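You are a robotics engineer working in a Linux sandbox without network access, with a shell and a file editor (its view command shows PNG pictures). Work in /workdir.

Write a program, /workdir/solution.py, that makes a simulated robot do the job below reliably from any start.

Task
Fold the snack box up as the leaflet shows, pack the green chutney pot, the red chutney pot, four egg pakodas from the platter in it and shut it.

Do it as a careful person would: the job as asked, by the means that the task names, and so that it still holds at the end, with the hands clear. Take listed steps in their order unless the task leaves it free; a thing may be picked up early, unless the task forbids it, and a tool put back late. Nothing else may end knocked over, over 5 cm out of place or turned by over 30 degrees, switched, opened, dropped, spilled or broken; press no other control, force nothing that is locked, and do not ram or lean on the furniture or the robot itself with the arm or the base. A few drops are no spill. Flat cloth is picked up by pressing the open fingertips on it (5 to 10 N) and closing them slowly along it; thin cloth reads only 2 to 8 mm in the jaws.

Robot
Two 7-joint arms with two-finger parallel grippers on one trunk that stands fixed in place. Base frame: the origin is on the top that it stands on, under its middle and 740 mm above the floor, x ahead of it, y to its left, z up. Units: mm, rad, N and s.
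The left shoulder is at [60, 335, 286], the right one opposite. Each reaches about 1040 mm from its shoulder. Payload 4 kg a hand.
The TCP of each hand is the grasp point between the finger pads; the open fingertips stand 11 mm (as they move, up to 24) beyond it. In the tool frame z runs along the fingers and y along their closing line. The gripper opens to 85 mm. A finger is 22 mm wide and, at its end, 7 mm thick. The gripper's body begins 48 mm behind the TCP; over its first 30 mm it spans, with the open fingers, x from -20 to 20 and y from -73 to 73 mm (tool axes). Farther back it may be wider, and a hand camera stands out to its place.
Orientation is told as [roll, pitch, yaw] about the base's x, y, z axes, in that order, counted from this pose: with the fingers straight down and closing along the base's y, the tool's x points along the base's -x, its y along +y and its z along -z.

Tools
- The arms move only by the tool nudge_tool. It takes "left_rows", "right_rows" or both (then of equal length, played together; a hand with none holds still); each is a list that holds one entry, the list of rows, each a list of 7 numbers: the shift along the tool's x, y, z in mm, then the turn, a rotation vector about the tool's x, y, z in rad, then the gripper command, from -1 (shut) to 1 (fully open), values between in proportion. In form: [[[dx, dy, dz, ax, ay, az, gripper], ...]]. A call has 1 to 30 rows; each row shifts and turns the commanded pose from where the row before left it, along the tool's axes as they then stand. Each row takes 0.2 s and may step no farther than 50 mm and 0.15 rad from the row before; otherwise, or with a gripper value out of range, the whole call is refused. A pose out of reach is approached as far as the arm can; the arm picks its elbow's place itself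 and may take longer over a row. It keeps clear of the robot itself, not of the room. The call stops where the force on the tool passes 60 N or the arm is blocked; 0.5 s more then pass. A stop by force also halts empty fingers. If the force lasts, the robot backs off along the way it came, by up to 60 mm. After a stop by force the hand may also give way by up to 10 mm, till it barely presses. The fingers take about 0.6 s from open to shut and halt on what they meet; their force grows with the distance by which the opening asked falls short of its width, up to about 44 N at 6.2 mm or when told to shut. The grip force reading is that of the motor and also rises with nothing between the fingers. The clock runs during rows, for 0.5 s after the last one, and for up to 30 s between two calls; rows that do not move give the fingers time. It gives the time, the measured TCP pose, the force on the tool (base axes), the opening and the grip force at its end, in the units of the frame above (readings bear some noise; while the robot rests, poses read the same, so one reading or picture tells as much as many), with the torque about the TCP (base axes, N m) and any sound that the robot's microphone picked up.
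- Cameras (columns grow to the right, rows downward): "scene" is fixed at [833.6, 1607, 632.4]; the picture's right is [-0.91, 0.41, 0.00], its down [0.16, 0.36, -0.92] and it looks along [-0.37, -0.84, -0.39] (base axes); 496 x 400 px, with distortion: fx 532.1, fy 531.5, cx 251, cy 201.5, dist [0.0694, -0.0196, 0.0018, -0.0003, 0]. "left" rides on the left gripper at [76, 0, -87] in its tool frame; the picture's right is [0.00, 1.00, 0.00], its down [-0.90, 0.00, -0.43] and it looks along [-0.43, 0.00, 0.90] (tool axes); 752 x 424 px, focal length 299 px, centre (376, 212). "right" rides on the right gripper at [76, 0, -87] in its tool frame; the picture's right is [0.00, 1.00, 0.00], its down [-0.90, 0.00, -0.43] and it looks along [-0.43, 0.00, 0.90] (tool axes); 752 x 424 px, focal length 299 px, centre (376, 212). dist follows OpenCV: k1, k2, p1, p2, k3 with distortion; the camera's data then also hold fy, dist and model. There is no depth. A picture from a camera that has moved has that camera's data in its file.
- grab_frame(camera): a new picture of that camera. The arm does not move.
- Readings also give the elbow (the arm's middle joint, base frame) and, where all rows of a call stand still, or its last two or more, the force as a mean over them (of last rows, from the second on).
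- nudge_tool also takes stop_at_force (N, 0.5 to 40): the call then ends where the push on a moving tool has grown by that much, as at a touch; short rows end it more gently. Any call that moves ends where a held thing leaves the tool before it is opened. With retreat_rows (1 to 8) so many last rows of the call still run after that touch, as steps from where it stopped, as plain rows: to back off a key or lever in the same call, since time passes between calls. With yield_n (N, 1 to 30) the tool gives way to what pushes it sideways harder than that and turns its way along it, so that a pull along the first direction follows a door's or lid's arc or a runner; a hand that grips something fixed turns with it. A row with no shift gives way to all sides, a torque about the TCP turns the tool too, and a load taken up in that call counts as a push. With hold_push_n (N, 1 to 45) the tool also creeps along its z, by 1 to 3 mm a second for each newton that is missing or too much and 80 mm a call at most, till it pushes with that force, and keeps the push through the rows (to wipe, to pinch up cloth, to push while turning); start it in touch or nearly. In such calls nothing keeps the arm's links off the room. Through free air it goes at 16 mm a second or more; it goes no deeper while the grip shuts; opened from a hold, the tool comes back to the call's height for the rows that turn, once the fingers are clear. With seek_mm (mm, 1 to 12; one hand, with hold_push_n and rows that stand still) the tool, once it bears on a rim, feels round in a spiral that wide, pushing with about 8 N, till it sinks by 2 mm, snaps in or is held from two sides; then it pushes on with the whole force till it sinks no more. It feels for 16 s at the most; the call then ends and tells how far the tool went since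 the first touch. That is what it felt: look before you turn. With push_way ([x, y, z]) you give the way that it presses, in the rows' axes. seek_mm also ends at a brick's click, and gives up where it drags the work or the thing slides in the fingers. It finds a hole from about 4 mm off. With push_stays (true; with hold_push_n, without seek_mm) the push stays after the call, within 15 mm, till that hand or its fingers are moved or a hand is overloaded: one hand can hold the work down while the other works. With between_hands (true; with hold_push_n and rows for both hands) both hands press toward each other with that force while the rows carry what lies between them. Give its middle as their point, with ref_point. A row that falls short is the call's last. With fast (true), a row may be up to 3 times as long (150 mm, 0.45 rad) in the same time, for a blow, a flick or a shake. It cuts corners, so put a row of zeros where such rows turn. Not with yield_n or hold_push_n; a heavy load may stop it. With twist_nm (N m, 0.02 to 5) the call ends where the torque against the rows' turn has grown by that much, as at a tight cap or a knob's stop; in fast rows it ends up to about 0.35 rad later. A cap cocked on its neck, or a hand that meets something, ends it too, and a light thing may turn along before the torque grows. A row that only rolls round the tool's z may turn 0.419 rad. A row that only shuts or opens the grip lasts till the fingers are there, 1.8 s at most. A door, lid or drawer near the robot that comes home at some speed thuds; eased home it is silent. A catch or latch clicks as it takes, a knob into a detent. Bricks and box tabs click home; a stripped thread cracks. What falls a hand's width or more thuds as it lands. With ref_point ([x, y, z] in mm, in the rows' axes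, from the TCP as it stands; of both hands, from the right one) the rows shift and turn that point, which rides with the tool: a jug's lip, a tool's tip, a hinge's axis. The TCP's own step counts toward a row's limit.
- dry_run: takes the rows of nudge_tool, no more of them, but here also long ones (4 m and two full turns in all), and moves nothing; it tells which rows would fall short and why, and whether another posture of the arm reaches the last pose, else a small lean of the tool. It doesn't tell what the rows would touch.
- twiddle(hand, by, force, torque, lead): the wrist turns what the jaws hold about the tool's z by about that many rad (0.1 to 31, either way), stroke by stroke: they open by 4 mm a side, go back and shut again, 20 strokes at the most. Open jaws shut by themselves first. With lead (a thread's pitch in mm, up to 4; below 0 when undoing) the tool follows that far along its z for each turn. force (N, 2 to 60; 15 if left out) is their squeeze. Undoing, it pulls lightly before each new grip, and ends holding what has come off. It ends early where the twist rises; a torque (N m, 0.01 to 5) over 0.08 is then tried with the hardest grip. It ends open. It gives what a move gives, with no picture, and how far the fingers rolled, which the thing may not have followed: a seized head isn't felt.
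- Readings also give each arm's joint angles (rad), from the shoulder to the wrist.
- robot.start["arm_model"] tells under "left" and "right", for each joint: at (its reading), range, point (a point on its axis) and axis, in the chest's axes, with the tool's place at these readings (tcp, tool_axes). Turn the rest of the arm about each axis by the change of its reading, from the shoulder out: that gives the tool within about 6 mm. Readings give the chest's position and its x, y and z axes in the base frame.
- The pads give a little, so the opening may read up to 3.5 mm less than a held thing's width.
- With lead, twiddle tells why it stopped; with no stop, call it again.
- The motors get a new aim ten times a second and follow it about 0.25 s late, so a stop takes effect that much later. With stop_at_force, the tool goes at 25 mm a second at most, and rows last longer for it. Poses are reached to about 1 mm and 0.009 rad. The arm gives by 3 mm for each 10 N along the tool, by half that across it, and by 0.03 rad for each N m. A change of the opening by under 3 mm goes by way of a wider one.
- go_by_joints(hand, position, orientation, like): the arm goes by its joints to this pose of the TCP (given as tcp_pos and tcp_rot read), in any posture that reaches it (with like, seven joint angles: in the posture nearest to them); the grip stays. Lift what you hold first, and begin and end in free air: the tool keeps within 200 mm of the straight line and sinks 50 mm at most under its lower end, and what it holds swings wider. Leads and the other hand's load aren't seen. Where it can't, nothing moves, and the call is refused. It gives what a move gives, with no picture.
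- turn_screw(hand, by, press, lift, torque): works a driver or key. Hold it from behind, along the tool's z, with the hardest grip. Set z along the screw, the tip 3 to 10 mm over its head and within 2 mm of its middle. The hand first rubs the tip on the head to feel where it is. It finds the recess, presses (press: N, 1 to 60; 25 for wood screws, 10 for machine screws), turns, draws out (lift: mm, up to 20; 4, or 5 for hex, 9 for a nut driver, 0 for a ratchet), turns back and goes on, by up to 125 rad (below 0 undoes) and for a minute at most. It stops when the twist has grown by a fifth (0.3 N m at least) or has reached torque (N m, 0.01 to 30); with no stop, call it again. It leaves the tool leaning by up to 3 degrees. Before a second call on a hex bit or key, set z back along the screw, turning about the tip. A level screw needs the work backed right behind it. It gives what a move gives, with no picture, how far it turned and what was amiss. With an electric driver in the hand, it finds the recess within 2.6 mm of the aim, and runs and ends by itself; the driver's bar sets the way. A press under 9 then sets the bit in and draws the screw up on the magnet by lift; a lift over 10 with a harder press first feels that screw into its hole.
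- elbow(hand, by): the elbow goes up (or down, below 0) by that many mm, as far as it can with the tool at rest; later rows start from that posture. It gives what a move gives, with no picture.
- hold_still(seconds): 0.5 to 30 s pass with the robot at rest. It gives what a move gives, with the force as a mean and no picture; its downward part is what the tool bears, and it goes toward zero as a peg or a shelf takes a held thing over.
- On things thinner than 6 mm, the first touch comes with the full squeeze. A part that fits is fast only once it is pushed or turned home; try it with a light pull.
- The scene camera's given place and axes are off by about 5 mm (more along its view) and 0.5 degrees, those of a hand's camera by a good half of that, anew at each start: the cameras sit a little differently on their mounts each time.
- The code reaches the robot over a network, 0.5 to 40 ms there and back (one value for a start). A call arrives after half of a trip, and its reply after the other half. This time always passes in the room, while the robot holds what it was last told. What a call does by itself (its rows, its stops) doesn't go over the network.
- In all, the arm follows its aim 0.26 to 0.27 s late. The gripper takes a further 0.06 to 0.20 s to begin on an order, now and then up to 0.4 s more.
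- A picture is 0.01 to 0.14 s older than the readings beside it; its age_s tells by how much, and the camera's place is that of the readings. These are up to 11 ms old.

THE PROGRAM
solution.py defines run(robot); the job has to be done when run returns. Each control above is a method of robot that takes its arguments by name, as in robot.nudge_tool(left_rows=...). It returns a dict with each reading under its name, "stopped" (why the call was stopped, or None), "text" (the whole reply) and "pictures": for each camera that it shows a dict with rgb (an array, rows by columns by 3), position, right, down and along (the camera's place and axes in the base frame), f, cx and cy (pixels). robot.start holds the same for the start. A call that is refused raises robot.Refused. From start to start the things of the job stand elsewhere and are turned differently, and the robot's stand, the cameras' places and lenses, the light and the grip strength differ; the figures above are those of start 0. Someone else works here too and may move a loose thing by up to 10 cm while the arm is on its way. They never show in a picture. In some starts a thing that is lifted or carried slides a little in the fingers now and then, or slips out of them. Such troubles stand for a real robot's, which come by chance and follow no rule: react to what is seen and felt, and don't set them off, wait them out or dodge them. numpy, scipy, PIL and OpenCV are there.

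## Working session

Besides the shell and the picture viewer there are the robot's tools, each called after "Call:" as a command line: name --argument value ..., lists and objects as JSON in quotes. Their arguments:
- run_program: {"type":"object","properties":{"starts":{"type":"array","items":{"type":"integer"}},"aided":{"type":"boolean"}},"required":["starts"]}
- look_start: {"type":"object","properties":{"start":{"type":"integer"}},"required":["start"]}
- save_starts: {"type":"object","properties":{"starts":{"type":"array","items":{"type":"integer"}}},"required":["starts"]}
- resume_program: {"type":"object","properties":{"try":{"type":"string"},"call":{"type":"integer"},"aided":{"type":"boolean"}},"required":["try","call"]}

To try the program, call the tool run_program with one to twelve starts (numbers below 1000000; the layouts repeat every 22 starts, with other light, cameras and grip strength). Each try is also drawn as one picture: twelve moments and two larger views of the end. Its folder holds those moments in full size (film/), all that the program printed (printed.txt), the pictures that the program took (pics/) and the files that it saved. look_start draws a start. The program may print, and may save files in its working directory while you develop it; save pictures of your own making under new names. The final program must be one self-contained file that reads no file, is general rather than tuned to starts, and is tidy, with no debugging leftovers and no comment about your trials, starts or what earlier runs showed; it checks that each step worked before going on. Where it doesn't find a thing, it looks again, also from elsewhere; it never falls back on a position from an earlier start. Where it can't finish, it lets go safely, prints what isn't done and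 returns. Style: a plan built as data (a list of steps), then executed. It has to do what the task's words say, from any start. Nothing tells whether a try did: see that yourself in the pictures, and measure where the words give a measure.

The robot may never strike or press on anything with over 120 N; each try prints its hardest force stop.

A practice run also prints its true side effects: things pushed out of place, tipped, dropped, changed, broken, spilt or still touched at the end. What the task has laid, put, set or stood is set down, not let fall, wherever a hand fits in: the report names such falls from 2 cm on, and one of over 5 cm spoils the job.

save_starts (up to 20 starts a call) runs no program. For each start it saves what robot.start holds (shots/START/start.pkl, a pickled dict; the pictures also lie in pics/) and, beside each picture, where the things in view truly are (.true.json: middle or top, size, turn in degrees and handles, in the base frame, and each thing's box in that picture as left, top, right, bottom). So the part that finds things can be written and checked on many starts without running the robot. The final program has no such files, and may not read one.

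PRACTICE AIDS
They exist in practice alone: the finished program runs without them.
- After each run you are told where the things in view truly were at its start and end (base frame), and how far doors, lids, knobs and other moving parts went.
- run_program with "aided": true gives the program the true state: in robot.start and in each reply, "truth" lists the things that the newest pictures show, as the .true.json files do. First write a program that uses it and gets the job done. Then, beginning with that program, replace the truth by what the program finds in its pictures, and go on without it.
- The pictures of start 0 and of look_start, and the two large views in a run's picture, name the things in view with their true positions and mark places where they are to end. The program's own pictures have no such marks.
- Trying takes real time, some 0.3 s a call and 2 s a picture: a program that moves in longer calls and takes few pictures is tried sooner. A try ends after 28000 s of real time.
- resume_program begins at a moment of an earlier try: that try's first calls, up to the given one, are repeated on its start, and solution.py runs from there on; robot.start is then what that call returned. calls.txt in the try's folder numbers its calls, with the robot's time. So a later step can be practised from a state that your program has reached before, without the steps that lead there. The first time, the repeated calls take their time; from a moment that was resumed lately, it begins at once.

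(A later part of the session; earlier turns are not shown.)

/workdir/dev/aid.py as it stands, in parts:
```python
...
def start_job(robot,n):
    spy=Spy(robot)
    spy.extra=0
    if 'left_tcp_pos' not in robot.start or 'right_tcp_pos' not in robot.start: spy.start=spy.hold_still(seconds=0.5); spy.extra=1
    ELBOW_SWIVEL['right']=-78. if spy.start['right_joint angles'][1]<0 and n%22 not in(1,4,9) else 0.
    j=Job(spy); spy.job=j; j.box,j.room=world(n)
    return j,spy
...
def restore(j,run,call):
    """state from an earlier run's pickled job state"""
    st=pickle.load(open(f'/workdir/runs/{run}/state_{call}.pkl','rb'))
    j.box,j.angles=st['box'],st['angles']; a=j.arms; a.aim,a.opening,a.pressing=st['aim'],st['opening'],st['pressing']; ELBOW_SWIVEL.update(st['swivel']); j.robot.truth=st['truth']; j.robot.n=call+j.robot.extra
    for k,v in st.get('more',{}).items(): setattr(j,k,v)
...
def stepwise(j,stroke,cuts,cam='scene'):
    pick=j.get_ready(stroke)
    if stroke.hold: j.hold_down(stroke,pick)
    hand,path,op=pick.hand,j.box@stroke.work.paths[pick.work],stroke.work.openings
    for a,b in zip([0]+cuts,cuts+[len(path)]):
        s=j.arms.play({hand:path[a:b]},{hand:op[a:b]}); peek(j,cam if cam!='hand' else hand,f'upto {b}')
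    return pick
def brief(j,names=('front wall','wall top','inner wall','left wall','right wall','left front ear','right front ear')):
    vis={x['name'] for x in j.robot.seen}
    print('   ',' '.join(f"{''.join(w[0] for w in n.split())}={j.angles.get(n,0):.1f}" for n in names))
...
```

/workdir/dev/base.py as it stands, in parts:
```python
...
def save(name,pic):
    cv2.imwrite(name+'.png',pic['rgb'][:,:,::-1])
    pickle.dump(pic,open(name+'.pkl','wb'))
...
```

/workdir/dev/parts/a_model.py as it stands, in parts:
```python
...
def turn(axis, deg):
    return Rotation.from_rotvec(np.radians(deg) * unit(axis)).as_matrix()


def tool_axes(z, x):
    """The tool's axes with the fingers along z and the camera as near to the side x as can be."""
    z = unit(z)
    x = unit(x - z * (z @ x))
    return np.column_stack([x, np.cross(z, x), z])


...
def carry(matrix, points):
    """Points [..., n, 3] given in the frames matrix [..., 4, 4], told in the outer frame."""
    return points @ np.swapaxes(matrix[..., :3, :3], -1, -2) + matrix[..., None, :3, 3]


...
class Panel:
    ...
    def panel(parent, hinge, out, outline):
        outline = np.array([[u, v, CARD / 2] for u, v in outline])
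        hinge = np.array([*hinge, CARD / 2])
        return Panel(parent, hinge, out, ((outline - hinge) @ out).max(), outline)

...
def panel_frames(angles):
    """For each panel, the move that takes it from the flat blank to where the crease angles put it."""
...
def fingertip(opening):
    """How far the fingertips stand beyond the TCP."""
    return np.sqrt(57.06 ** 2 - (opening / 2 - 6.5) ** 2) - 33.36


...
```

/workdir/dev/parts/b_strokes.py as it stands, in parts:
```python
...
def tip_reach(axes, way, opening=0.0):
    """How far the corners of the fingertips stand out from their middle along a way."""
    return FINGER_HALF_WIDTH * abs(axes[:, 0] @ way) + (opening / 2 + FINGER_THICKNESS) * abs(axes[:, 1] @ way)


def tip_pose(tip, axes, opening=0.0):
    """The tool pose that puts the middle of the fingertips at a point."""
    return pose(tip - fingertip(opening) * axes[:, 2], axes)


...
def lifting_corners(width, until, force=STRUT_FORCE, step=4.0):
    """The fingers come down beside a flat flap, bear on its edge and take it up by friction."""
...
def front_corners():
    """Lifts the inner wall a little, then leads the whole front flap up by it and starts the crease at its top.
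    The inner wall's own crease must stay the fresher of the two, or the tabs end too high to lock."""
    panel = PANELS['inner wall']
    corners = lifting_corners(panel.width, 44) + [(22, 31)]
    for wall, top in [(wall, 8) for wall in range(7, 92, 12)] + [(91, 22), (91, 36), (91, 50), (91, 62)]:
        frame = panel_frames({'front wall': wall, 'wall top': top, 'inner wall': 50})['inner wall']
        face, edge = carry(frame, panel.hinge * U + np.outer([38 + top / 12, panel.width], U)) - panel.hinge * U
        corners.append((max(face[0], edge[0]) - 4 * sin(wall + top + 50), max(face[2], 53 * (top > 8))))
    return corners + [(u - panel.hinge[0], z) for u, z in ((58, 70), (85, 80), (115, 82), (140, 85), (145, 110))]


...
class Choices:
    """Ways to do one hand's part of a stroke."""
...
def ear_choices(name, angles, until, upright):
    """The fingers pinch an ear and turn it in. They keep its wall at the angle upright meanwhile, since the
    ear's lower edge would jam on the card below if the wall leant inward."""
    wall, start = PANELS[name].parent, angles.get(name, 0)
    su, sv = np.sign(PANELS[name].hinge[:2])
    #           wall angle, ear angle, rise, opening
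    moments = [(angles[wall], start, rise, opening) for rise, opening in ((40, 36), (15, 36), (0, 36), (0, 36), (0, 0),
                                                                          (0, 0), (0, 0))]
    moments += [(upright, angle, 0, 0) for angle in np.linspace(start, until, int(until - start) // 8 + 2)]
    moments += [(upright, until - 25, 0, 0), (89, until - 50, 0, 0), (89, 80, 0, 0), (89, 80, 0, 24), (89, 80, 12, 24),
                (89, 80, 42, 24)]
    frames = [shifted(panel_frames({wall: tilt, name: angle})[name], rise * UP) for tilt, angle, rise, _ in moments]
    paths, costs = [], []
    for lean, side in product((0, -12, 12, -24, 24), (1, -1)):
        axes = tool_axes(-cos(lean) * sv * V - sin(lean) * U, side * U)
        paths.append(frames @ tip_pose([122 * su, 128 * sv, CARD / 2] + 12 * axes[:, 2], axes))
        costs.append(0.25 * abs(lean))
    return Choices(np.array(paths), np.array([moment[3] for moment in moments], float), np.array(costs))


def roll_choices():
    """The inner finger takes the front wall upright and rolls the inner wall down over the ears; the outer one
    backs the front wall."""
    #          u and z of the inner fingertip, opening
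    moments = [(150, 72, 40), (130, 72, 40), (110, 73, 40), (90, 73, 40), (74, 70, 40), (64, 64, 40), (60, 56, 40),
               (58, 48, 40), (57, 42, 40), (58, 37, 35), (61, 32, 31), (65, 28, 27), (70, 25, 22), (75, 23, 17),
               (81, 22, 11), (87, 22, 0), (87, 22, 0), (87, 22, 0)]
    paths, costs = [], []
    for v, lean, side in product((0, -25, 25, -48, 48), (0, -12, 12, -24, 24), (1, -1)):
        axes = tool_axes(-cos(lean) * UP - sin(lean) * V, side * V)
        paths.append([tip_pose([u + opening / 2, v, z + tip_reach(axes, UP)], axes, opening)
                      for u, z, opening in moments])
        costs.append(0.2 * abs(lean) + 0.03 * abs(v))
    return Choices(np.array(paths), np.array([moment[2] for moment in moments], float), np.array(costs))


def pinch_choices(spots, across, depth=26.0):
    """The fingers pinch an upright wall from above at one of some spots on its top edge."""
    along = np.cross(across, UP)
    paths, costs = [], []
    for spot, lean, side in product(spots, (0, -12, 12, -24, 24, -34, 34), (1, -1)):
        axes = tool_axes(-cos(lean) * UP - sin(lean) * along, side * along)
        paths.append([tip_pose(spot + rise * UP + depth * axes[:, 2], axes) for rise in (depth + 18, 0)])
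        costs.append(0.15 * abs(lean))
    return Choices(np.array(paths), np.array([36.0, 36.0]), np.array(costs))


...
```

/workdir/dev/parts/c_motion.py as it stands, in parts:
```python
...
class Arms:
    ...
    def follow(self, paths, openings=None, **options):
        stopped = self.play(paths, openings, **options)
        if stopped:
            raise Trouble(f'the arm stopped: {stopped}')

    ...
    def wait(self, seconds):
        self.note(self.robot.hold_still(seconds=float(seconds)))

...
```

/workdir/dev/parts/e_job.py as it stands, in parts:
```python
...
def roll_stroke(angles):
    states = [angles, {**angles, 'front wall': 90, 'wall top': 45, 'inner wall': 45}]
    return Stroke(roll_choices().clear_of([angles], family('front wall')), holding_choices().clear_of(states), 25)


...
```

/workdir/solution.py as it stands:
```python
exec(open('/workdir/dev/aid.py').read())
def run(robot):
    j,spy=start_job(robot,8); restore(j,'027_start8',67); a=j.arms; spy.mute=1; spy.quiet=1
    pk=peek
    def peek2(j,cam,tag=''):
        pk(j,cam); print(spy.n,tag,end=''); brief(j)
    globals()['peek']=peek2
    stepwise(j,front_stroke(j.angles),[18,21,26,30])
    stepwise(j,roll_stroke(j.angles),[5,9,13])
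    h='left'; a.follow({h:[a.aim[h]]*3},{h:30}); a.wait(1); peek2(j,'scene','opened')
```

Call:
resume_program --try "027_start8" --call 67 --aided true

```text
start 8: the program ran to its end; ended at 221 s after 25 calls; force stops 0; side effects: wj box is still touched; picture: runs/034_start8/film.png
truly, at the start (base frame, mm): snack box middle [266.0, 394.0, 2.0], turned 112.0 degrees; green chutney pot middle [663.0, 569.0, 26.0], turned -129.0 degrees; snack box inside top [264.0, 394.0, 3.0], turned 112.0 degrees; red chutney pot middle [614.0, 508.0, 26.0], turned -129.0 degrees; egg pakoda middle [490.0, 610.0, 25.0], turned 121.0 degrees; egg pakoda middle [598.0, 622.0, 25.0], turned -169.0 degrees; egg pakoda middle [540.0, 670.0, 25.0], turned 51.0 degrees; egg pakoda middle [549.0, 562.0, 25.0], turned -99.0 degrees; snack box right front ear middle [334.0, 542.0, 2.0], turned to -0.0 degrees (shut 90.0, open 0.0); platter middle [578.0, 588.0, 6.0], turned -129.0 degrees; snack box inner wall middle [431.0, 459.0, 2.0], turned to -0.0 degrees (shut 90.0, open 0.0); snack box wall top middle [403.0, 449.0, 2.0], turned to -0.0 degrees (shut 90.0, open 0.0); snack box front wall middle [376.0, 438.0, 2.0], turned to -0.0 degrees (shut 90.0, open 0.0); snack box right side middle [224.0, 499.0, 2.0], turned to 0.0 degrees (shut 90.0, open 0.0); snack box left front ear middle [416.0, 332.0, 2.0], turned to -0.0 degrees (shut 90.0, open 0.0); snack box leaflet middle [442.0, 99.0, 133.0], turned -145.0 degrees
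truly, at the end (base frame, mm): snack box middle [265.0, 395.0, 1.0], turned 113.0 degrees; green chutney pot middle [663.0, 569.0, 26.0], turned -129.0 degrees; snack box inside top [264.0, 394.0, 3.0], turned 113.0 degrees; red chutney pot middle [614.0, 508.0, 26.0], turned -129.0 degrees; egg pakoda middle [490.0, 610.0, 25.0], turned 121.0 degrees; egg pakoda middle [598.0, 622.0, 25.0], turned -169.0 degrees; egg pakoda middle [540.0, 670.0, 25.0], turned 51.0 degrees; egg pakoda middle [549.0, 562.0, 25.0], turned -99.0 degrees; snack box front wall middle [374.0, 441.0, 2.0], turned to -0.0 degrees (shut 90.0, open 0.0); snack box right front ear middle [328.0, 485.0, 29.0], turned to 80.8 degrees (shut 90.0, open 0.0); snack box left side middle [299.0, 315.0, 28.0], turned to 89.1 degrees (shut 90.0, open 0.0); snack box left front ear middle [375.0, 378.0, 29.0], turned to 76.8 degrees (shut 90.0, open 0.0); snack box wall top middle [402.0, 453.0, 2.0], turned to -0.0 degrees (shut 90.0, open 0.0); snack box inner wall middle [427.0, 464.0, 11.0], turned to 20.6 degrees (shut 90.0, open 0.0); snack box back wall middle [156.0, 349.0, 2.0], turned to 0.2 degrees (shut 90.0, open 0.0); snack box left back ear middle [206.0, 254.0, 28.0], turned to -43.3 degrees (shut 90.0, open 0.0)
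truly, parts that move: snack box right front ear turns from 90 (shut) to 0 (open) degrees: -0 at the start, -45.1 to 142.6 on the way, 80.8 at the end; snack box inner wall turns from 90 (shut) to 0 (open) degrees: -0 at the start, -0 to 29.8 on the way, 20.6 at the end; snack box wall top turns from 90 (shut) to 0 (open) degrees: -0 at the start, -0 to 15 on the way, -0 at the end; snack box front wall turns from 90 (shut) to 0 (open) degrees: -0 at the start, -0.1 to 0.1 on the way, -0 at the end; snack box right side turns from 90 (shut) to 0 (open) degrees: 0 at the start, 0 to 96.7 on the way, 89 at the end; snack box left front ear turns from 90 (shut) to 0 (open) degrees: -0 at the start, -43.4 to 137.6 on the way, 76.8 at the end; snack box left side turns from 90 (shut) to 0 (open) degrees: 95.8 at the start, 83.8 to 95.8 on the way, 89.1 at the end; snack box back wall turns from 90 (shut) to 0 (open) degrees: 0.4 at the start, 0 to 0.4 on the way, 0.2 at the end
71 upto 18    fw=-0.1 wt=15.0 iw=29.8 lw=89.1 rw=89.0 lfe=76.8 rfe=80.8
73 upto 21    fw=-0.0 wt=-0.0 iw=20.7 lw=89.1 rw=89.0 lfe=76.8 rfe=80.8
75 upto 26    fw=-0.0 wt=-0.0 iw=20.7 lw=89.1 rw=89.0 lfe=76.8 rfe=80.8
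77 upto 30    fw=-0.0 wt=-0.0 iw=20.7 lw=89.1 rw=89.0 lfe=76.8 rfe=80.8
79 upto 35    fw=-0.0 wt=-0.0 iw=20.7 lw=89.1 rw=89.0 lfe=76.8 rfe=80.8
83 upto 5    fw=-0.0 wt=-0.0 iw=20.7 lw=89.1 rw=89.0 lfe=76.8 rfe=80.8
85 upto 9    fw=-0.0 wt=-0.0 iw=20.7 lw=89.1 rw=89.0 lfe=76.8 rfe=80.8
87 upto 13    fw=-0.0 wt=-0.0 iw=20.7 lw=89.1 rw=89.0 lfe=76.8 rfe=80.8
89 upto 18    fw=-0.0 wt=-0.0 iw=20.7 lw=89.1 rw=89.0 lfe=76.8 rfe=80.8
92 opened    fw=-0.0 wt=-0.0 iw=20.6 lw=89.1 rw=89.0 lfe=76.8 rfe=80.8
```

```bash
cd /workdir; cat dev/showlog.py; python dev/showlog.py 034_start8 left 0 8 | cut -c1-150
```

```text
import pickle,sys,numpy as np,glob
np.set_printoptions(precision=2,suppress=True,linewidth=200)
f=open(glob.glob(f'/workdir/runs/{sys.argv[1]}*')[0]+'/log.pkl','rb'); L=[]
while True:
    try: L.append(pickle.load(f))
    except EOFError: break
h=sys.argv[2]
for r in L[int(sys.argv[3]):int(sys.argv[4]) if len(sys.argv)>4 else None]:
    print(r['clock'],np.round(r[h+'_tcp_pos']),np.array(r[h+'_tcp_rot']),np.round(r[h+'_ft_force']),np.array(r[h+'_joint angles']))
196.3 [474. 468.  95.] [ 0.2  -0.01 -2.74] [ 0. -0. -0.] [-0.6   0.6  -0.2   1.83 -0.14  0.74  0.14]
197.8 [473. 468.  96.] [ 0.2  -0.01 -2.74] [ 0. -0.  1.] [-0.61  0.6  -0.2   1.84 -0.14  0.73  0.15]
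202.2 [453. 460.  62.] [ 0.2   0.02 -2.74] [13.  4.  9.] [-0.63  0.62 -0.21  1.97 -0.15  0.55  0.18]
203.3 [413. 443.  96.] [ 0.2  -0.   -2.74] [-0.  1.  0.] [-0.65  0.5  -0.23  2.06 -0.17  0.62  0.19]
204.9 [333. 409. 108.] [ 0.2  -0.01 -2.74] [-1.  0. -0.] [-0.73  0.34 -0.27  2.31 -0.23  0.54  0.27]
206.3 [324. 405.  77.] [ 0.2  -0.01 -2.74] [-0.  1. -0.] [-0.73  0.42 -0.28  2.37 -0.24  0.4   0.3 ]
208.0 [416. 445. 134.] [ 0.2  -0.01 -2.74] [ 0. -1.  0.] [-0.64  0.42 -0.21  2.   -0.17  0.75  0.18]
209.9 [419. 464.  96.] [ 0.   -0.21 -1.16] [ 0. -0.  0.] [-0.39  0.51  0.2   2.03 -0.49  0.71 -1.03]
```

```bash
cd /workdir; python - <<'EOF'
p='dev/parts/b_strokes.py'; s=open(p).read()
s=s.replace("+ [(22, 31)]\n","+ [(22, 30), (16, 30)]\n")
s=s.replace("[(wall, 8) for wall in range(7, 92, 12)] + [(91, 22), (91, 36), (91, 50), (91, 62)]","[(wall, 12) for wall in range(7, 92, 12)] + [(91, 24), (91, 36), (91, 48)]")
s=s.replace("'inner wall': 50})['inner wall']","'inner wall': 52})['inner wall']").replace("[38 + top / 12, panel.width]","[33 + top / 6, panel.width]")
s=s.replace("4 * sin(wall + top + 50), max(face[2], 53 * (top > 8))))","4 * sin(wall + top + 52), face[2]))")
open(p,'w').write(s)
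EOF
python - <<'EOF'
exec(open('/workdir/dev/lib.py').read())
for i,c in enumerate(front_corners()): print(i,round(c[0]+151.3),round(c[1]),end=' | ')
EOF
sed -i 's/\[18,21,26,30\]/[19,22,27,30]/' solution.py
```

```text
0 208 30 | 1 208 10 | 2 208 -1 | 3 203 -2 | 4 196 -4 | 5 190 -3 | 6 190 0 | 7 190 3 | 8 190 6 | 9 189 9 | 10 188 12 | 11 187 15 | 12 186 18 | 13 185 21 | 14 183 24 | 15 181 26 | 16 179 29 | 17 173 30 | 18 167 30 | 19 164 43 | 20 151 57 | 21 136 69 | 22 122 77 | 23 105 83 | 24 89 85 | 25 72 83 | 26 56 78 | 27 51 71 | 28 47 62 | 29 46 53 | 30 58 70 | 31 85 80 | 32 115 82 | 33 140 85 | 34 145 110 | 
```

Call:
resume_program --try "027_start8" --call 67 --aided true

```text
start 8: the program ran to its end; ended at 222 s after 25 calls; force stops 0; side effects: wj box is still touched; picture: runs/035_start8/film.png
truly, at the start (base frame, mm): snack box middle [266.0, 394.0, 2.0], turned 112.0 degrees; green chutney pot middle [663.0, 569.0, 26.0], turned -129.0 degrees; snack box inside top [264.0, 394.0, 3.0], turned 112.0 degrees; red chutney pot middle [614.0, 508.0, 26.0], turned -129.0 degrees; egg pakoda middle [490.0, 610.0, 25.0], turned 121.0 degrees; egg pakoda middle [598.0, 622.0, 25.0], turned -169.0 degrees; egg pakoda middle [540.0, 670.0, 25.0], turned 51.0 degrees; egg pakoda middle [549.0, 562.0, 25.0], turned -99.0 degrees; snack box right front ear middle [334.0, 542.0, 2.0], turned to -0.0 degrees (shut 90.0, open 0.0); platter middle [578.0, 588.0, 6.0], turned -129.0 degrees; snack box inner wall middle [431.0, 459.0, 2.0], turned to -0.0 degrees (shut 90.0, open 0.0); snack box wall top middle [403.0, 449.0, 2.0], turned to -0.0 degrees (shut 90.0, open 0.0); snack box front wall middle [376.0, 438.0, 2.0], turned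 to -0.0 degrees (shut 90.0, open 0.0); snack box right side middle [224.0, 499.0, 2.0], turned to 0.0 degrees (shut 90.0, open 0.0); snack box left front ear middle [416.0, 332.0, 2.0], turned to -0.0 degrees (shut 90.0, open 0.0); snack box leaflet middle [442.0, 99.0, 133.0], turned -145.0 degrees
truly, at the end (base frame, mm): snack box middle [265.0, 395.0, 1.0], turned 113.0 degrees; green chutney pot middle [663.0, 569.0, 26.0], turned -129.0 degrees; snack box inside top [264.0, 394.0, 3.0], turned 113.0 degrees; red chutney pot middle [614.0, 508.0, 26.0], turned -129.0 degrees; egg pakoda middle [490.0, 610.0, 25.0], turned 121.0 degrees; egg pakoda middle [598.0, 622.0, 25.0], turned -169.0 degrees; egg pakoda middle [540.0, 670.0, 25.0], turned 51.0 degrees; egg pakoda middle [549.0, 562.0, 25.0], turned -99.0 degrees; snack box front wall middle [374.0, 441.0, 2.0], turned to -0.0 degrees (shut 90.0, open 0.0); snack box right front ear middle [328.0, 485.0, 29.0], turned to 80.8 degrees (shut 90.0, open 0.0); snack box left front ear middle [375.0, 378.0, 29.0], turned to 76.8 degrees (shut 90.0, open 0.0); snack box left side middle [299.0, 315.0, 28.0], turned to 89.0 degrees (shut 90.0, open 0.0); snack box wall top middle [402.0, 453.0, 2.0], turned to 0.1 degrees (shut 90.0, open 0.0); snack box inner wall middle [426.0, 463.0, 14.0], turned to 28.7 degrees (shut 90.0, open 0.0); snack box back wall middle [156.0, 349.0, 2.0], turned to 0.2 degrees (shut 90.0, open 0.0); snack box left back ear middle [206.0, 254.0, 28.0], turned to -43.3 degrees (shut 90.0, open 0.0)
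truly, parts that move: snack box right front ear turns from 90 (shut) to 0 (open) degrees: -0 at the start, -0 to 80.8 on the way, 80.8 at the end; snack box inner wall turns from 90 (shut) to 0 (open) degrees: -0 at the start, -0 to 38.7 on the way, 28.7 at the end; snack box wall top turns from 90 (shut) to 0 (open) degrees: -0 at the start, -0 to 10.2 on the way, 0.1 at the end; snack box front wall turns from 90 (shut) to 0 (open) degrees: -0 at the start, -0.2 to 0.1 on the way, -0 at the end; snack box right side turns from 90 (shut) to 0 (open) degrees: 0 at the start, 0 to 89 on the way, 89 at the end; snack box left front ear turns from 90 (shut) to 0 (open) degrees: -0 at the start, -0 to 76.8 on the way, 76.8 at the end; snack box left side turns from 90 (shut) to 0 (open) degrees: 89.1 at the start, 89 to 89.1 on the way, 89 at the end; snack box back wall turns from 90 (shut) to 0 (open) degrees: 0.1 at the start, 0.1 to 0.2 on the way, 0.2 at the end
71 upto 19    fw=-0.2 wt=10.2 iw=38.7 lw=89.1 rw=89.0 lfe=76.8 rfe=80.8
73 upto 22    fw=-0.0 wt=0.1 iw=28.8 lw=89.1 rw=89.0 lfe=76.8 rfe=80.8
75 upto 27    fw=-0.0 wt=0.1 iw=28.8 lw=89.1 rw=89.0 lfe=76.8 rfe=80.8
77 upto 30    fw=-0.0 wt=0.1 iw=28.8 lw=89.1 rw=89.0 lfe=76.8 rfe=80.8
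79 upto 35    fw=-0.0 wt=0.1 iw=28.7 lw=89.1 rw=89.0 lfe=76.8 rfe=80.8
83 upto 5    fw=-0.0 wt=0.1 iw=28.7 lw=89.1 rw=89.0 lfe=76.8 rfe=80.8
85 upto 9    fw=-0.0 wt=0.1 iw=28.7 lw=89.1 rw=89.0 lfe=76.8 rfe=80.8
87 upto 13    fw=-0.0 wt=0.1 iw=28.7 lw=89.1 rw=89.0 lfe=76.8 rfe=80.8
89 upto 18    fw=-0.0 wt=0.1 iw=28.7 lw=89.1 rw=89.0 lfe=76.8 rfe=80.8
92 opened    fw=-0.0 wt=0.1 iw=28.7 lw=89.0 rw=89.0 lfe=76.8 rfe=80.8
```

```bash
cd /workdir; python - <<'EOF'
p='dev/parts/b_strokes.py'; s=open(p).read()
a=s.index("    corners = lifting_corners(panel.width, 44)"); b=s.index("    return corners + [(u - panel.hinge[0]")
s=s[:a]+'''    corners = lifting_corners(panel.width, 44) + [(44, 24), (56, 18), (56, 2), (46, 2)]
    for angles in [(4, 6, 28), (11, 8, 34), (20, 10, 38)] + [(wall, 10, 42) for wall in range(31, 92, 12)] + [
            (91, top, 44) for top in (24, 38, 52, 60)]:
        frame = panel_frames(dict(zip(('front wall', 'wall top', 'inner wall'), angles)))['inner wall']
        u, _, z = carry(frame, (panel.hinge * U + panel.width * U)[None])[0] - panel.hinge * U
        slope = max(sum(angles), 90)
        corners.append((u - 14 * cos(slope) - 4 * sin(slope), z - 14 * sin(slope)))
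'''+s[b:]
open(p,'w').write(s)
EOF
python - <<'EOF'
exec(open('/workdir/dev/lib.py').read())
for i,c in enumerate(front_corners()): print(i,round(c[0]+151.3),round(c[1]),end=' | ')
EOF
sed -i 's/\[19,22,27,30\]/[20,24,30,34]/' solution.py
```

```text
0 208 30 | 1 208 10 | 2 208 -1 | 3 203 -2 | 4 196 -4 | 5 190 -3 | 6 190 0 | 7 190 3 | 8 190 6 | 9 189 9 | 10 188 12 | 11 187 15 | 12 186 18 | 13 185 21 | 14 183 24 | 15 181 26 | 16 179 29 | 17 195 24 | 18 207 18 | 19 207 2 | 20 197 2 | 21 187 22 | 22 177 39 | 23 163 55 | 24 146 69 | 25 129 79 | 26 112 86 | 27 94 89 | 28 76 89 | 29 59 84 | 30 53 75 | 31 50 66 | 32 50 56 | 33 51 50 | 34 58 70 | 35 85 80 | 36 115 82 | 37 140 85 | 38 145 110 | 
```

Call:
resume_program --try "027_start8" --call 67 --aided true

```text
start 8: the program ran to its end; ended at 223 s after 25 calls; force stops 0; side effects: wj box is still touched; wj box inner is still touched; picture: runs/036_start8/film.png
truly, at the start (base frame, mm): snack box middle [266.0, 394.0, 2.0], turned 112.0 degrees; green chutney pot middle [663.0, 569.0, 26.0], turned -129.0 degrees; snack box inside top [264.0, 394.0, 3.0], turned 112.0 degrees; red chutney pot middle [614.0, 508.0, 26.0], turned -129.0 degrees; egg pakoda middle [490.0, 610.0, 25.0], turned 121.0 degrees; egg pakoda middle [598.0, 622.0, 25.0], turned -169.0 degrees; egg pakoda middle [540.0, 670.0, 25.0], turned 51.0 degrees; egg pakoda middle [549.0, 562.0, 25.0], turned -99.0 degrees; snack box right front ear middle [334.0, 542.0, 2.0], turned to -0.0 degrees (shut 90.0, open 0.0); platter middle [578.0, 588.0, 6.0], turned -129.0 degrees; snack box inner wall middle [431.0, 459.0, 2.0], turned to -0.0 degrees (shut 90.0, open 0.0); snack box wall top middle [403.0, 449.0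, 2.0], turned to -0.0 degrees (shut 90.0, open 0.0); snack box front wall middle [376.0, 438.0, 2.0], turned to -0.0 degrees (shut 90.0, open 0.0); snack box right side middle [224.0, 499.0, 2.0], turned to 0.0 degrees (shut 90.0, open 0.0); snack box left front ear middle [416.0, 332.0, 2.0], turned to -0.0 degrees (shut 90.0, open 0.0); snack box leaflet middle [442.0, 99.0, 133.0], turned -145.0 degrees
truly, at the end (base frame, mm): snack box middle [265.0, 395.0, 1.0], turned 113.0 degrees; green chutney pot middle [663.0, 569.0, 26.0], turned -129.0 degrees; snack box inside top [264.0, 395.0, 3.0], turned 113.0 degrees; red chutney pot middle [614.0, 508.0, 26.0], turned -129.0 degrees; egg pakoda middle [490.0, 610.0, 25.0], turned 121.0 degrees; egg pakoda middle [598.0, 622.0, 25.0], turned -169.0 degrees; egg pakoda middle [540.0, 670.0, 25.0], turned 51.0 degrees; egg pakoda middle [549.0, 562.0, 25.0], turned -99.0 degrees; snack box wall top middle [348.0, 430.0, 55.0], turned to 86.7 degrees (shut 90.0, open 0.0); snack box inner wall middle [331.0, 423.0, 34.0], turned to 59.9 degrees (shut 90.0, open 0.0); snack box front wall middle [351.0, 431.0, 28.0], turned to 87.9 degrees (shut 90.0, open 0.0); snack box right front ear middle [325.0, 482.0, 28.0], turned to 89.5 degrees (shut 90.0, open 0.0); snack box left side middle [299.0, 316.0, 28.0], turned to 90.3 degrees (shut 90.0, open 0.0); snack box left front ear middle [369.0, 377.0, 28.0], turned to 89.5 degrees (shut 90.0, open 0.0); snack box back wall middle [157.0, 349.0, 2.0], turned to 0.2 degrees (shut 90.0, open 0.0); snack box left back ear middle [206.0, 255.0, 28.0], turned to -43.3 degrees (shut 90.0, open 0.0)
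truly, parts that move: snack box right front ear turns from 90 (shut) to 0 (open) degrees: -0 at the start, -0 to 92.4 on the way, 89.5 at the end; snack box inner wall turns from 90 (shut) to 0 (open) degrees: -0 at the start, -0 to 65.5 on the way, 59.9 at the end; snack box wall top turns from 90 (shut) to 0 (open) degrees: -0 at the start, -0 to 98 on the way, 86.7 at the end; snack box front wall turns from 90 (shut) to 0 (open) degrees: -0 at the start, -0 to 90.5 on the way, 87.9 at the end; snack box right side turns from 90 (shut) to 0 (open) degrees: 0 at the start, 0 to 89 on the way, 87.3 at the end; snack box left front ear turns from 90 (shut) to 0 (open) degrees: -0 at the start, -0 to 94.1 on the way, 89.5 at the end; snack box left side turns from 90 (shut) to 0 (open) degrees: 89.1 at the start, 83.6 to 90.3 on the way, 90.3 at the end; snack box back wall turns from 90 (shut) to 0 (open) degrees: 0.1 at the start, 0.1 to 0.2 on the way, 0.2 at the end
71 upto 20    fw=0.1 wt=1.2 iw=5.5 lw=89.1 rw=89.0 lfe=76.8 rfe=80.8
73 upto 24    fw=7.7 wt=33.7 iw=30.7 lw=89.1 rw=89.0 lfe=76.8 rfe=80.8
75 upto 30    fw=79.0 wt=40.7 iw=27.4 lw=83.6 rw=89.0 lfe=87.8 rfe=88.2
77 upto 34    fw=79.0 wt=73.0 iw=34.4 lw=87.2 rw=89.0 lfe=88.4 rfe=88.4
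79 upto 39    fw=39.2 wt=35.1 iw=14.3 lw=87.3 rw=87.3 lfe=83.0 rfe=88.4
83 upto 5    fw=85.3 wt=51.4 iw=18.4 lw=85.5 rw=87.3 lfe=89.0 rfe=89.1
85 upto 9    fw=90.5 wt=84.5 iw=28.3 lw=88.7 rw=87.3 lfe=94.1 rfe=92.4
87 upto 13    fw=90.5 wt=98.0 iw=53.4 lw=90.3 rw=87.3 lfe=90.8 rfe=90.6
89 upto 18    fw=88.9 wt=95.1 iw=65.5 lw=90.3 rw=87.3 lfe=89.6 rfe=89.6
92 opened    fw=87.9 wt=86.7 iw=59.9 lw=90.3 rw=87.3 lfe=89.5 rfe=89.5
```

```bash
cd /workdir; cat > dev/showlog.py <<'EOF'
exec(open('/workdir/dev/lib.py').read())
d=glob.glob(f'/workdir/runs/{sys.argv[1]}*')[0]
f=open(d+'/log.pkl','rb'); L=[]
while True:
    try: L.append(pickle.load(f))
    except EOFError: break
B=pickle.load(open(sorted(glob.glob(d+'/state_*.pkl'),key=lambda s:int(s.split('_')[-1][:-4]))[int(sys.argv[5]) if len(sys.argv)>5 else 0],'rb'))['box']
for i,r in list(enumerate(L))[int(sys.argv[3]):int(sys.argv[4]) if len(sys.argv)>4 else None]:
    o=f"{i} t{r['clock']:.0f}"
    for h in HANDS:
        if h[0] in sys.argv[2]:
            R=Rotation.from_euler('xyz',r[h+'_tcp_rot']).as_matrix()@DOWN_POSE
            tp=carry(np.linalg.inv(B),(np.array(r[h+'_tcp_pos'])+R[:,2]*fingertip(r[h+'_opening']))[None])[0]; F=B[:3,:3].T@r[h+'_ft_force']
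            o+=f" | {h[0].upper()} {tp[0]:.0f},{tp[1]:.0f},{tp[2]:.0f} F{F[0]:.0f},{F[1]:.0f},{F[2]:.0f} w{r[h+'_opening']:.1f} g{r[h+'_finger_force']:.0f}"
    print(o,(r['stopped'] or '')[:60],*[l[:80] for l in r['text'].split('\n') if 'sound' in l or 'click' in l or 'hear' in l])
EOF
python dev/showlog.py 036 l 0
```

```text
0 t196 | L 220,-19,73 F-0,-0,0 w0.0 g34 
1 t198 | L 220,-19,73 F-0,-0,0 w0.0 g35 
2 t203 | L 219,-19,2 F-0,0,0 w0.0 g34 
3 t204 | L 177,-19,57 F3,-0,2 w0.0 g33 
4 t206 | L 71,-18,86 F0,-2,3 w0.0 g34 
5 t207 | L 62,-18,56 F-3,2,13 w0.0 g33 
6 t209 | L 157,-18,111 F0,-1,0 w0.0 g35 
7 t211 | L 170,-0,75 F-0,0,0 w40.1 g0 
8 t212 | L 170,-0,75 F-0,-0,-2 w40.1 g0 
9 t214 | L 94,-1,73 F2,0,1 w39.7 g0 
10 t215 | L 76,-1,46 F-0,-2,4 w40.7 g0 
11 t217 | L 82,-1,30 F2,1,7 w22.8 g3 
12 t218 | L 85,-1,30 F-2,0,17 w18.3 g40 
13 t221 | L 83,-1,31 F-3,0,1 w30.3 g1 
14 t223 | L 83,-1,31 F-2,-1,1 w30.3 g1 
```

```bash
cd /workdir; python - <<'EOF'
p='dev/parts/b_strokes.py'; s=open(p).read()
a=s.index("    moments = [(150, 72, 40)"); b=s.index("    paths, costs = [], []\n    for v, lean, side in product((0, -25, 25, -48, 48)")
s=s[:a]+'''    moments = [(150, 72, 40), (130, 72, 40), (110, 73, 40), (90, 73, 40), (74, 70, 40), (64, 64, 40), (60, 56, 40),
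               (56, 46, 40), (54, 36, 40), (56, 27, 36), (62, 22, 30), (68, 24, 24), (74, 27, 18), (81, 30, 11),
               (87, 32, 0), (87, 32, 0), (87, 32, 0), (87, 28, 0), (87, 24, 0), (87, 24, 0)]
'''+s[b:]
open(p,'w').write(s)
EOF
cat > solution.py <<'EOF'
exec(open('/workdir/dev/aid.py').read())
def run(robot):
    j,spy=start_job(robot,8); restore(j,'036_start8',79); a=j.arms; spy.mute=1; spy.quiet=0
    pk=peek
    def peek2(j,cam,tag=''):
        pk(j,cam); print(spy.n,tag,end=''); brief(j)
    globals()['peek']=peek2
    stepwise(j,roll_stroke(j.angles),[11,13,17])
    h='left'; a.follow({h:[a.aim[h]]*3},{h:30}); a.wait(1); peek2(j,'scene','opened')
EOF
```

```text
(no output)
```

Call:
resume_program --try "036_start8" --call 79 --aided true

```text
start 8: the program ran to its end; ended at 222 s after 13 calls; force stops 0; side effects: wj box is still touched; wj box inner is still touched; picture: runs/037_start8/film.png
truly, at the start (base frame, mm): snack box middle [266.0, 394.0, 2.0], turned 112.0 degrees; green chutney pot middle [663.0, 569.0, 26.0], turned -129.0 degrees; snack box inside top [264.0, 394.0, 3.0], turned 112.0 degrees; red chutney pot middle [614.0, 508.0, 26.0], turned -129.0 degrees; egg pakoda middle [490.0, 610.0, 25.0], turned 121.0 degrees; egg pakoda middle [598.0, 622.0, 25.0], turned -169.0 degrees; egg pakoda middle [540.0, 670.0, 25.0], turned 51.0 degrees; egg pakoda middle [549.0, 562.0, 25.0], turned -99.0 degrees; snack box right front ear middle [334.0, 542.0, 2.0], turned to -0.0 degrees (shut 90.0, open 0.0); platter middle [578.0, 588.0, 6.0], turned -129.0 degrees; snack box inner wall middle [431.0, 459.0, 2.0], turned to -0.0 degrees (shut 90.0, open 0.0); snack box wall top middle [403.0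, 449.0, 2.0], turned to -0.0 degrees (shut 90.0, open 0.0); snack box front wall middle [376.0, 438.0, 2.0], turned to -0.0 degrees (shut 90.0, open 0.0); snack box right side middle [224.0, 499.0, 2.0], turned to 0.0 degrees (shut 90.0, open 0.0); snack box left front ear middle [416.0, 332.0, 2.0], turned to -0.0 degrees (shut 90.0, open 0.0); snack box leaflet middle [442.0, 99.0, 133.0], turned -145.0 degrees
truly, at the end (base frame, mm): snack box middle [266.0, 395.0, 1.0], turned 113.0 degrees; green chutney pot middle [663.0, 569.0, 26.0], turned -129.0 degrees; snack box inside top [265.0, 394.0, 3.0], turned 113.0 degrees; red chutney pot middle [614.0, 508.0, 26.0], turned -129.0 degrees; egg pakoda middle [490.0, 610.0, 25.0], turned 121.0 degrees; egg pakoda middle [598.0, 622.0, 25.0], turned -169.0 degrees; egg pakoda middle [540.0, 670.0, 25.0], turned 51.0 degrees; egg pakoda middle [549.0, 562.0, 25.0], turned -99.0 degrees; snack box wall top middle [349.0, 430.0, 55.0], turned to 82.6 degrees (shut 90.0, open 0.0); snack box inner wall middle [334.0, 423.0, 33.0], turned to 68.8 degrees (shut 90.0, open 0.0); snack box front wall middle [352.0, 431.0, 28.0], turned to 87.9 degrees (shut 90.0, open 0.0); snack box right front ear middle [326.0, 482.0, 28.0], turned to 89.5 degrees (shut 90.0, open 0.0); snack box left side middle [299.0, 315.0, 28.0], turned to 90.2 degrees (shut 90.0, open 0.0); snack box left front ear middle [370.0, 376.0, 28.0], turned to 89.5 degrees (shut 90.0, open 0.0); snack box back wall middle [157.0, 349.0, 2.0], turned to 0.3 degrees (shut 90.0, open 0.0); snack box left back ear middle [206.0, 255.0, 28.0], turned to -43.3 degrees (shut 90.0, open 0.0)
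truly, parts that move: snack box right front ear turns from 90 (shut) to 0 (open) degrees: -0 at the start, -0 to 90.9 on the way, 89.5 at the end; snack box inner wall turns from 90 (shut) to 0 (open) degrees: -0 at the start, -0 to 77 on the way, 68.8 at the end; snack box wall top turns from 90 (shut) to 0 (open) degrees: -0 at the start, -0 to 97.3 on the way, 82.6 at the end; snack box front wall turns from 90 (shut) to 0 (open) degrees: -0 at the start, -0 to 90.5 on the way, 87.9 at the end; snack box right side turns from 90 (shut) to 0 (open) degrees: 0 at the start, 0 to 89 on the way, 87.3 at the end; snack box left front ear turns from 90 (shut) to 0 (open) degrees: -0 at the start, -0 to 91.1 on the way, 89.5 at the end; snack box left side turns from 90 (shut) to 0 (open) degrees: 89.1 at the start, 83.6 to 90.2 on the way, 90.2 at the end; snack box back wall turns from 90 (shut) to 0 (open) degrees: 0.1 at the start, 0.1 to 1.2 on the way, 0.3 at the end
#80 t211 | L 170,-0,74 F-0,-0,0 w40 de24 | R -24,-23,5 F-2,1,36 w53 de12 
#81 t212 | R -25,-22,5 F-1,-1,27 w52 de10 
#82 t215 | L 78,-1,28 F3,-0,8 w31 de6 | R -25,-22,5 F-2,-1,27 w52 de10 
83 upto 11    fw=90.5 wt=97.2 iw=48.2 lw=90.2 rw=87.3 lfe=91.1 rfe=90.9
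#84 t216 | L 83,-0,27 F5,1,-6 w20 de7 | R -25,-23,5 F-1,-1,27 w52 de9 
85 upto 13    fw=89.7 wt=96.0 iw=63.1 lw=90.2 rw=87.3 lfe=89.6 rfe=89.6
#86 t218 | L 85,-2,31 F-2,-1,-9 w18 de11 | R -24,-23,6 F-1,-0,27 w53 de9 
87 upto 17    fw=88.8 wt=87.8 iw=76.0 lw=90.2 rw=87.3 lfe=89.6 rfe=89.6
#88 t219 | L 85,-1,28 F-3,1,3 w18 de15 | R -24,-22,5 F-1,0,26 w52 de11 
89 upto 20    fw=88.8 wt=87.1 iw=77.0 lw=90.2 rw=87.3 lfe=89.6 rfe=89.6
#90 t221 | L 85,-0,29 F-1,1,2 w30 de15 | R -24,-22,5 F-1,0,26 w52 de11 
#91 t222 | L 85,-0,29 F-2,1,0 w31 de13 | R -24,-22,5 F-1,-1,26 w52 de11 
92 opened    fw=87.9 wt=82.6 iw=68.8 lw=90.2 rw=87.3 lfe=89.5 rfe=89.5
```

```bash
cd /workdir; python - <<'EOF'
p='dev/parts/b_strokes.py'; s=open(p).read()
a=s.index("def roll_choices"); b=s.index("def pinch_choices")
s=s[:a]+'''def roll_choices():
    """The inner finger takes the front wall upright and rolls the inner wall down over the ears, while the outer
    one backs the front wall. Tilted inward, the fingers lift the tabs over the floor as they shut."""
    #          u and z of the inner fingertip, opening, tilt
    moments = [(150, 72, 42, 0), (130, 72, 42, 0), (110, 73, 42, 0), (90, 73, 42, 0), (74, 70, 42, 0), (64, 64, 42, 0),
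               (59, 56, 42, 0), (55, 46, 42, 3), (54, 35, 42, 6), (55, 26, 42, 9), (58, 19, 42, 12), (65, 20, 35, 12),
               (71, 22, 28, 12), (77, 23, 22, 12), (83, 24, 16, 12), (91, 26, 0, 12), (91, 26, 0, 12), (91, 26, 0, 12)]
    paths, costs = [], []
    for v, lean, side in product((0, -25, 25, -48, 48), (0, -12, 12, -24, 24), (1, -1)):
        axes = tool_axes(-cos(lean) * UP - sin(lean) * V, side * V)
        paths.append([tip_pose([u, v, z + tip_reach(axes, UP) * (lean != 0)] + turn(-V, tilt) @ U * opening / 2,
                               turn(-V, tilt) @ axes, opening) for u, z, opening, tilt in moments])
        costs.append(0.2 * abs(lean) + 0.03 * abs(v))
    return Choices(np.array(paths), np.array([moment[2] for moment in moments], float), np.array(costs))


'''.replace(" * (lean != 0)","")+s[b:]
open(p,'w').write(s)
EOF
python -c "
exec(open('/workdir/dev/lib.py').read())
print(turn(-V,12)@U, turn(-V,12)@-UP)"
sed -i 's/\[11,13,17\]/[11,14]/' solution.py
```

```text
[1.  0.  0.2] [ 0.2  0.  -1. ]
```

Call:
resume_program --try "036_start8" --call 79 --aided true

```text
start 8: the program ran to its end; ended at 222 s after 11 calls; force stops 0; side effects: wj box is still touched; wj box inner is still touched; picture: runs/038_start8/film.png
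truly, at the start (base frame, mm): snack box middle [266.0, 394.0, 2.0], turned 112.0 degrees; green chutney pot middle [663.0, 569.0, 26.0], turned -129.0 degrees; snack box inside top [264.0, 394.0, 3.0], turned 112.0 degrees; red chutney pot middle [614.0, 508.0, 26.0], turned -129.0 degrees; egg pakoda middle [490.0, 610.0, 25.0], turned 121.0 degrees; egg pakoda middle [598.0, 622.0, 25.0], turned -169.0 degrees; egg pakoda middle [540.0, 670.0, 25.0], turned 51.0 degrees; egg pakoda middle [549.0, 562.0, 25.0], turned -99.0 degrees; snack box right front ear middle [334.0, 542.0, 2.0], turned to -0.0 degrees (shut 90.0, open 0.0); platter middle [578.0, 588.0, 6.0], turned -129.0 degrees; snack box inner wall middle [431.0, 459.0, 2.0], turned to -0.0 degrees (shut 90.0, open 0.0); snack box wall top middle [403.0, 449.0, 2.0], turned to -0.0 degrees (shut 90.0, open 0.0); snack box front wall middle [376.0, 438.0, 2.0], turned to -0.0 degrees (shut 90.0, open 0.0); snack box right side middle [224.0, 499.0, 2.0], turned to 0.0 degrees (shut 90.0, open 0.0); snack box left front ear middle [416.0, 332.0, 2.0], turned to -0.0 degrees (shut 90.0, open 0.0); snack box leaflet middle [442.0, 99.0, 133.0], turned -145.0 degrees
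truly, at the end (base frame, mm): snack box middle [265.0, 395.0, 1.0], turned 113.0 degrees; green chutney pot middle [663.0, 569.0, 26.0], turned -129.0 degrees; snack box inside top [264.0, 395.0, 3.0], turned 113.0 degrees; red chutney pot middle [614.0, 508.0, 26.0], turned -129.0 degrees; egg pakoda middle [490.0, 610.0, 25.0], turned 121.0 degrees; egg pakoda middle [598.0, 622.0, 25.0], turned -169.0 degrees; egg pakoda middle [540.0, 670.0, 25.0], turned 51.0 degrees; egg pakoda middle [549.0, 562.0, 25.0], turned -99.0 degrees; snack box wall top middle [349.0, 431.0, 56.0], turned to 73.4 degrees (shut 90.0, open 0.0); snack box inner wall middle [333.0, 424.0, 35.0], turned to 76.8 degrees (shut 90.0, open 0.0); snack box front wall middle [351.0, 432.0, 28.0], turned to 87.3 degrees (shut 90.0, open 0.0); snack box right front ear middle [324.0, 482.0, 28.0], turned to 89.5 degrees (shut 90.0, open 0.0); snack box left side middle [299.0, 316.0, 28.0], turned to 90.1 degrees (shut 90.0, open 0.0); snack box left front ear middle [369.0, 377.0, 28.0], turned to 89.5 degrees (shut 90.0, open 0.0); snack box back wall middle [156.0, 349.0, 2.0], turned to 0.2 degrees (shut 90.0, open 0.0); snack box left back ear middle [206.0, 254.0, 28.0], turned to -43.3 degrees (shut 90.0, open 0.0)
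truly, parts that move: snack box right front ear turns from 90 (shut) to 0 (open) degrees: -0 at the start, -0 to 91.7 on the way, 89.5 at the end; snack box inner wall turns from 90 (shut) to 0 (open) degrees: -0 at the start, -0 to 78 on the way, 76.8 at the end; snack box wall top turns from 90 (shut) to 0 (open) degrees: -0 at the start, -0 to 98.1 on the way, 73.4 at the end; snack box front wall turns from 90 (shut) to 0 (open) degrees: -0 at the start, -0 to 90.5 on the way, 87.3 at the end; snack box right side turns from 90 (shut) to 0 (open) degrees: 0 at the start, 0 to 90.2 on the way, 90.2 at the end; snack box left front ear turns from 90 (shut) to 0 (open) degrees: -0 at the start, -0 to 91.5 on the way, 89.5 at the end; snack box left side turns from 90 (shut) to 0 (open) degrees: 87.3 at the start, 87.2 to 90.2 on the way, 90.1 at the end; snack box back wall turns from 90 (shut) to 0 (open) degrees: 0.2 at the start, 0.2 to 0.3 on the way, 0.2 at the end
#80 t211 | L 171,-0,76 F-0,-0,1 w42 de5 | R -24,-23,5 F-2,1,36 w53 de12 
#81 t212 | R -25,-22,6 F-1,-1,27 w52 de6 
#82 t215 | L 77,-3,31 F3,-2,8 w45 de89 | R -25,-22,6 F-2,-1,28 w52 de6 
83 upto 11    fw=90.5 wt=98.1 iw=48.5 lw=90.2 rw=90.2 lfe=90.9 rfe=91.0
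#84 t217 | L 83,-0,35 F-0,5,25 w28 de63 | R -25,-23,6 F-1,1,27 w52 de6 
85 upto 14    fw=90.5 wt=97.5 iw=60.1 lw=90.2 rw=90.2 lfe=90.0 rfe=90.0
#86 t219 | L 85,-0,35 F-3,7,28 w21 de55 | R -25,-23,6 F-0,-1,27 w52 de6 
87 upto 18    fw=90.5 wt=84.7 iw=78.0 lw=90.2 rw=90.2 lfe=91.5 rfe=91.7
#88 t220 | L 83,-1,36 F-2,-0,-0 w30 de45 | R -25,-23,6 F-1,1,27 w52 de6  left hand out of reach, approached as far as the arm can: row 1 (row 1: the arm can't take that pose from this posture; short by 0.0 mm and 
#89 t222 | L 83,-1,36 F-3,-1,0 w30 de47 | R -25,-23,6 F-1,-0,27 w52 de6 
90 opened    fw=87.3 wt=73.4 iw=76.8 lw=90.1 rw=90.2 lfe=89.5 rfe=89.5
```

```bash
cd /workdir; python -c "
from PIL import Image
a=Image.open('runs/038_start8/p03_scene.png').crop((200,130,380,290)).resize((720,640),Image.LANCZOS)
f=Image.open('runs/038_start8/film.png'); b=f.crop((640,610,1280,990))
o=Image.new('RGB',(1360,640)); o.paste(a,(0,0)); o.paste(b,(720,0)); o.save('dev/v.png')"; python dev/showlog.py 038 l 2; python - <<'EOF'
import pickle
f=open('/workdir/runs/038_start8/log.pkl','rb')
for i in range(7):
    r=pickle.load(f); print(r['left_tcp_pos'],r['left_tcp_rot'],r['left_joint angles'],r['left_wrist_torque'])
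EOF
```

```text
2 t215 | L 77,-2,31 F3,-2,8 w44.8 g4 
3 t217 | L 83,-0,35 F-0,5,25 w27.8 g20 
4 t219 | L 85,-0,35 F-3,7,28 w21.4 g36 
5 t220 | L 83,-1,36 F-2,-0,-0 w30.2 g1 
6 t222 | L 83,-1,36 F-3,-1,0 w30.2 g2 
[419.3, 469.9, 95.8] [-0.002, -0.424, -1.157] [-0.646, 0.571, 0.07, 1.986, -0.623, 0.822, -0.791] [0.02, 0.0, -0.01]
[419.4, 469.8, 96.1] [0.0, -0.423, -1.164] [-0.646, 0.571, 0.07, 1.986, -0.621, 0.822, -0.789] [0.01, -0.02, 0.03]
[330.4, 429.5, 50.1] [0.23, -0.41, -1.262] [-1.197, 0.632, -0.45, 2.473, -1.215, 0.222, 0.103] [-0.05, 0.0, -0.02]
[334.9, 434.2, 55.6] [0.204, -0.396, -1.244] [-1.082, 0.578, -0.328, 2.442, -1.096, 0.3, -0.056] [-0.04, 0.94, 0.02]
[337.0, 435.4, 56.1] [0.194, -0.403, -1.237] [-1.056, 0.574, -0.295, 2.426, -1.059, 0.332, -0.101] [-0.78, 0.75, 0.15]
[335.8, 433.7, 56.5] [0.164, -0.408, -1.225] [-1.002, 0.564, -0.236, 2.41, -0.998, 0.374, -0.182] [-0.02, 0.06, 0.05]
[336.0, 433.9, 56.6] [0.164, -0.408, -1.227] [-1.005, 0.564, -0.237, 2.409, -0.998, 0.375, -0.178] [-0.05, 0.07, 0.01]
```

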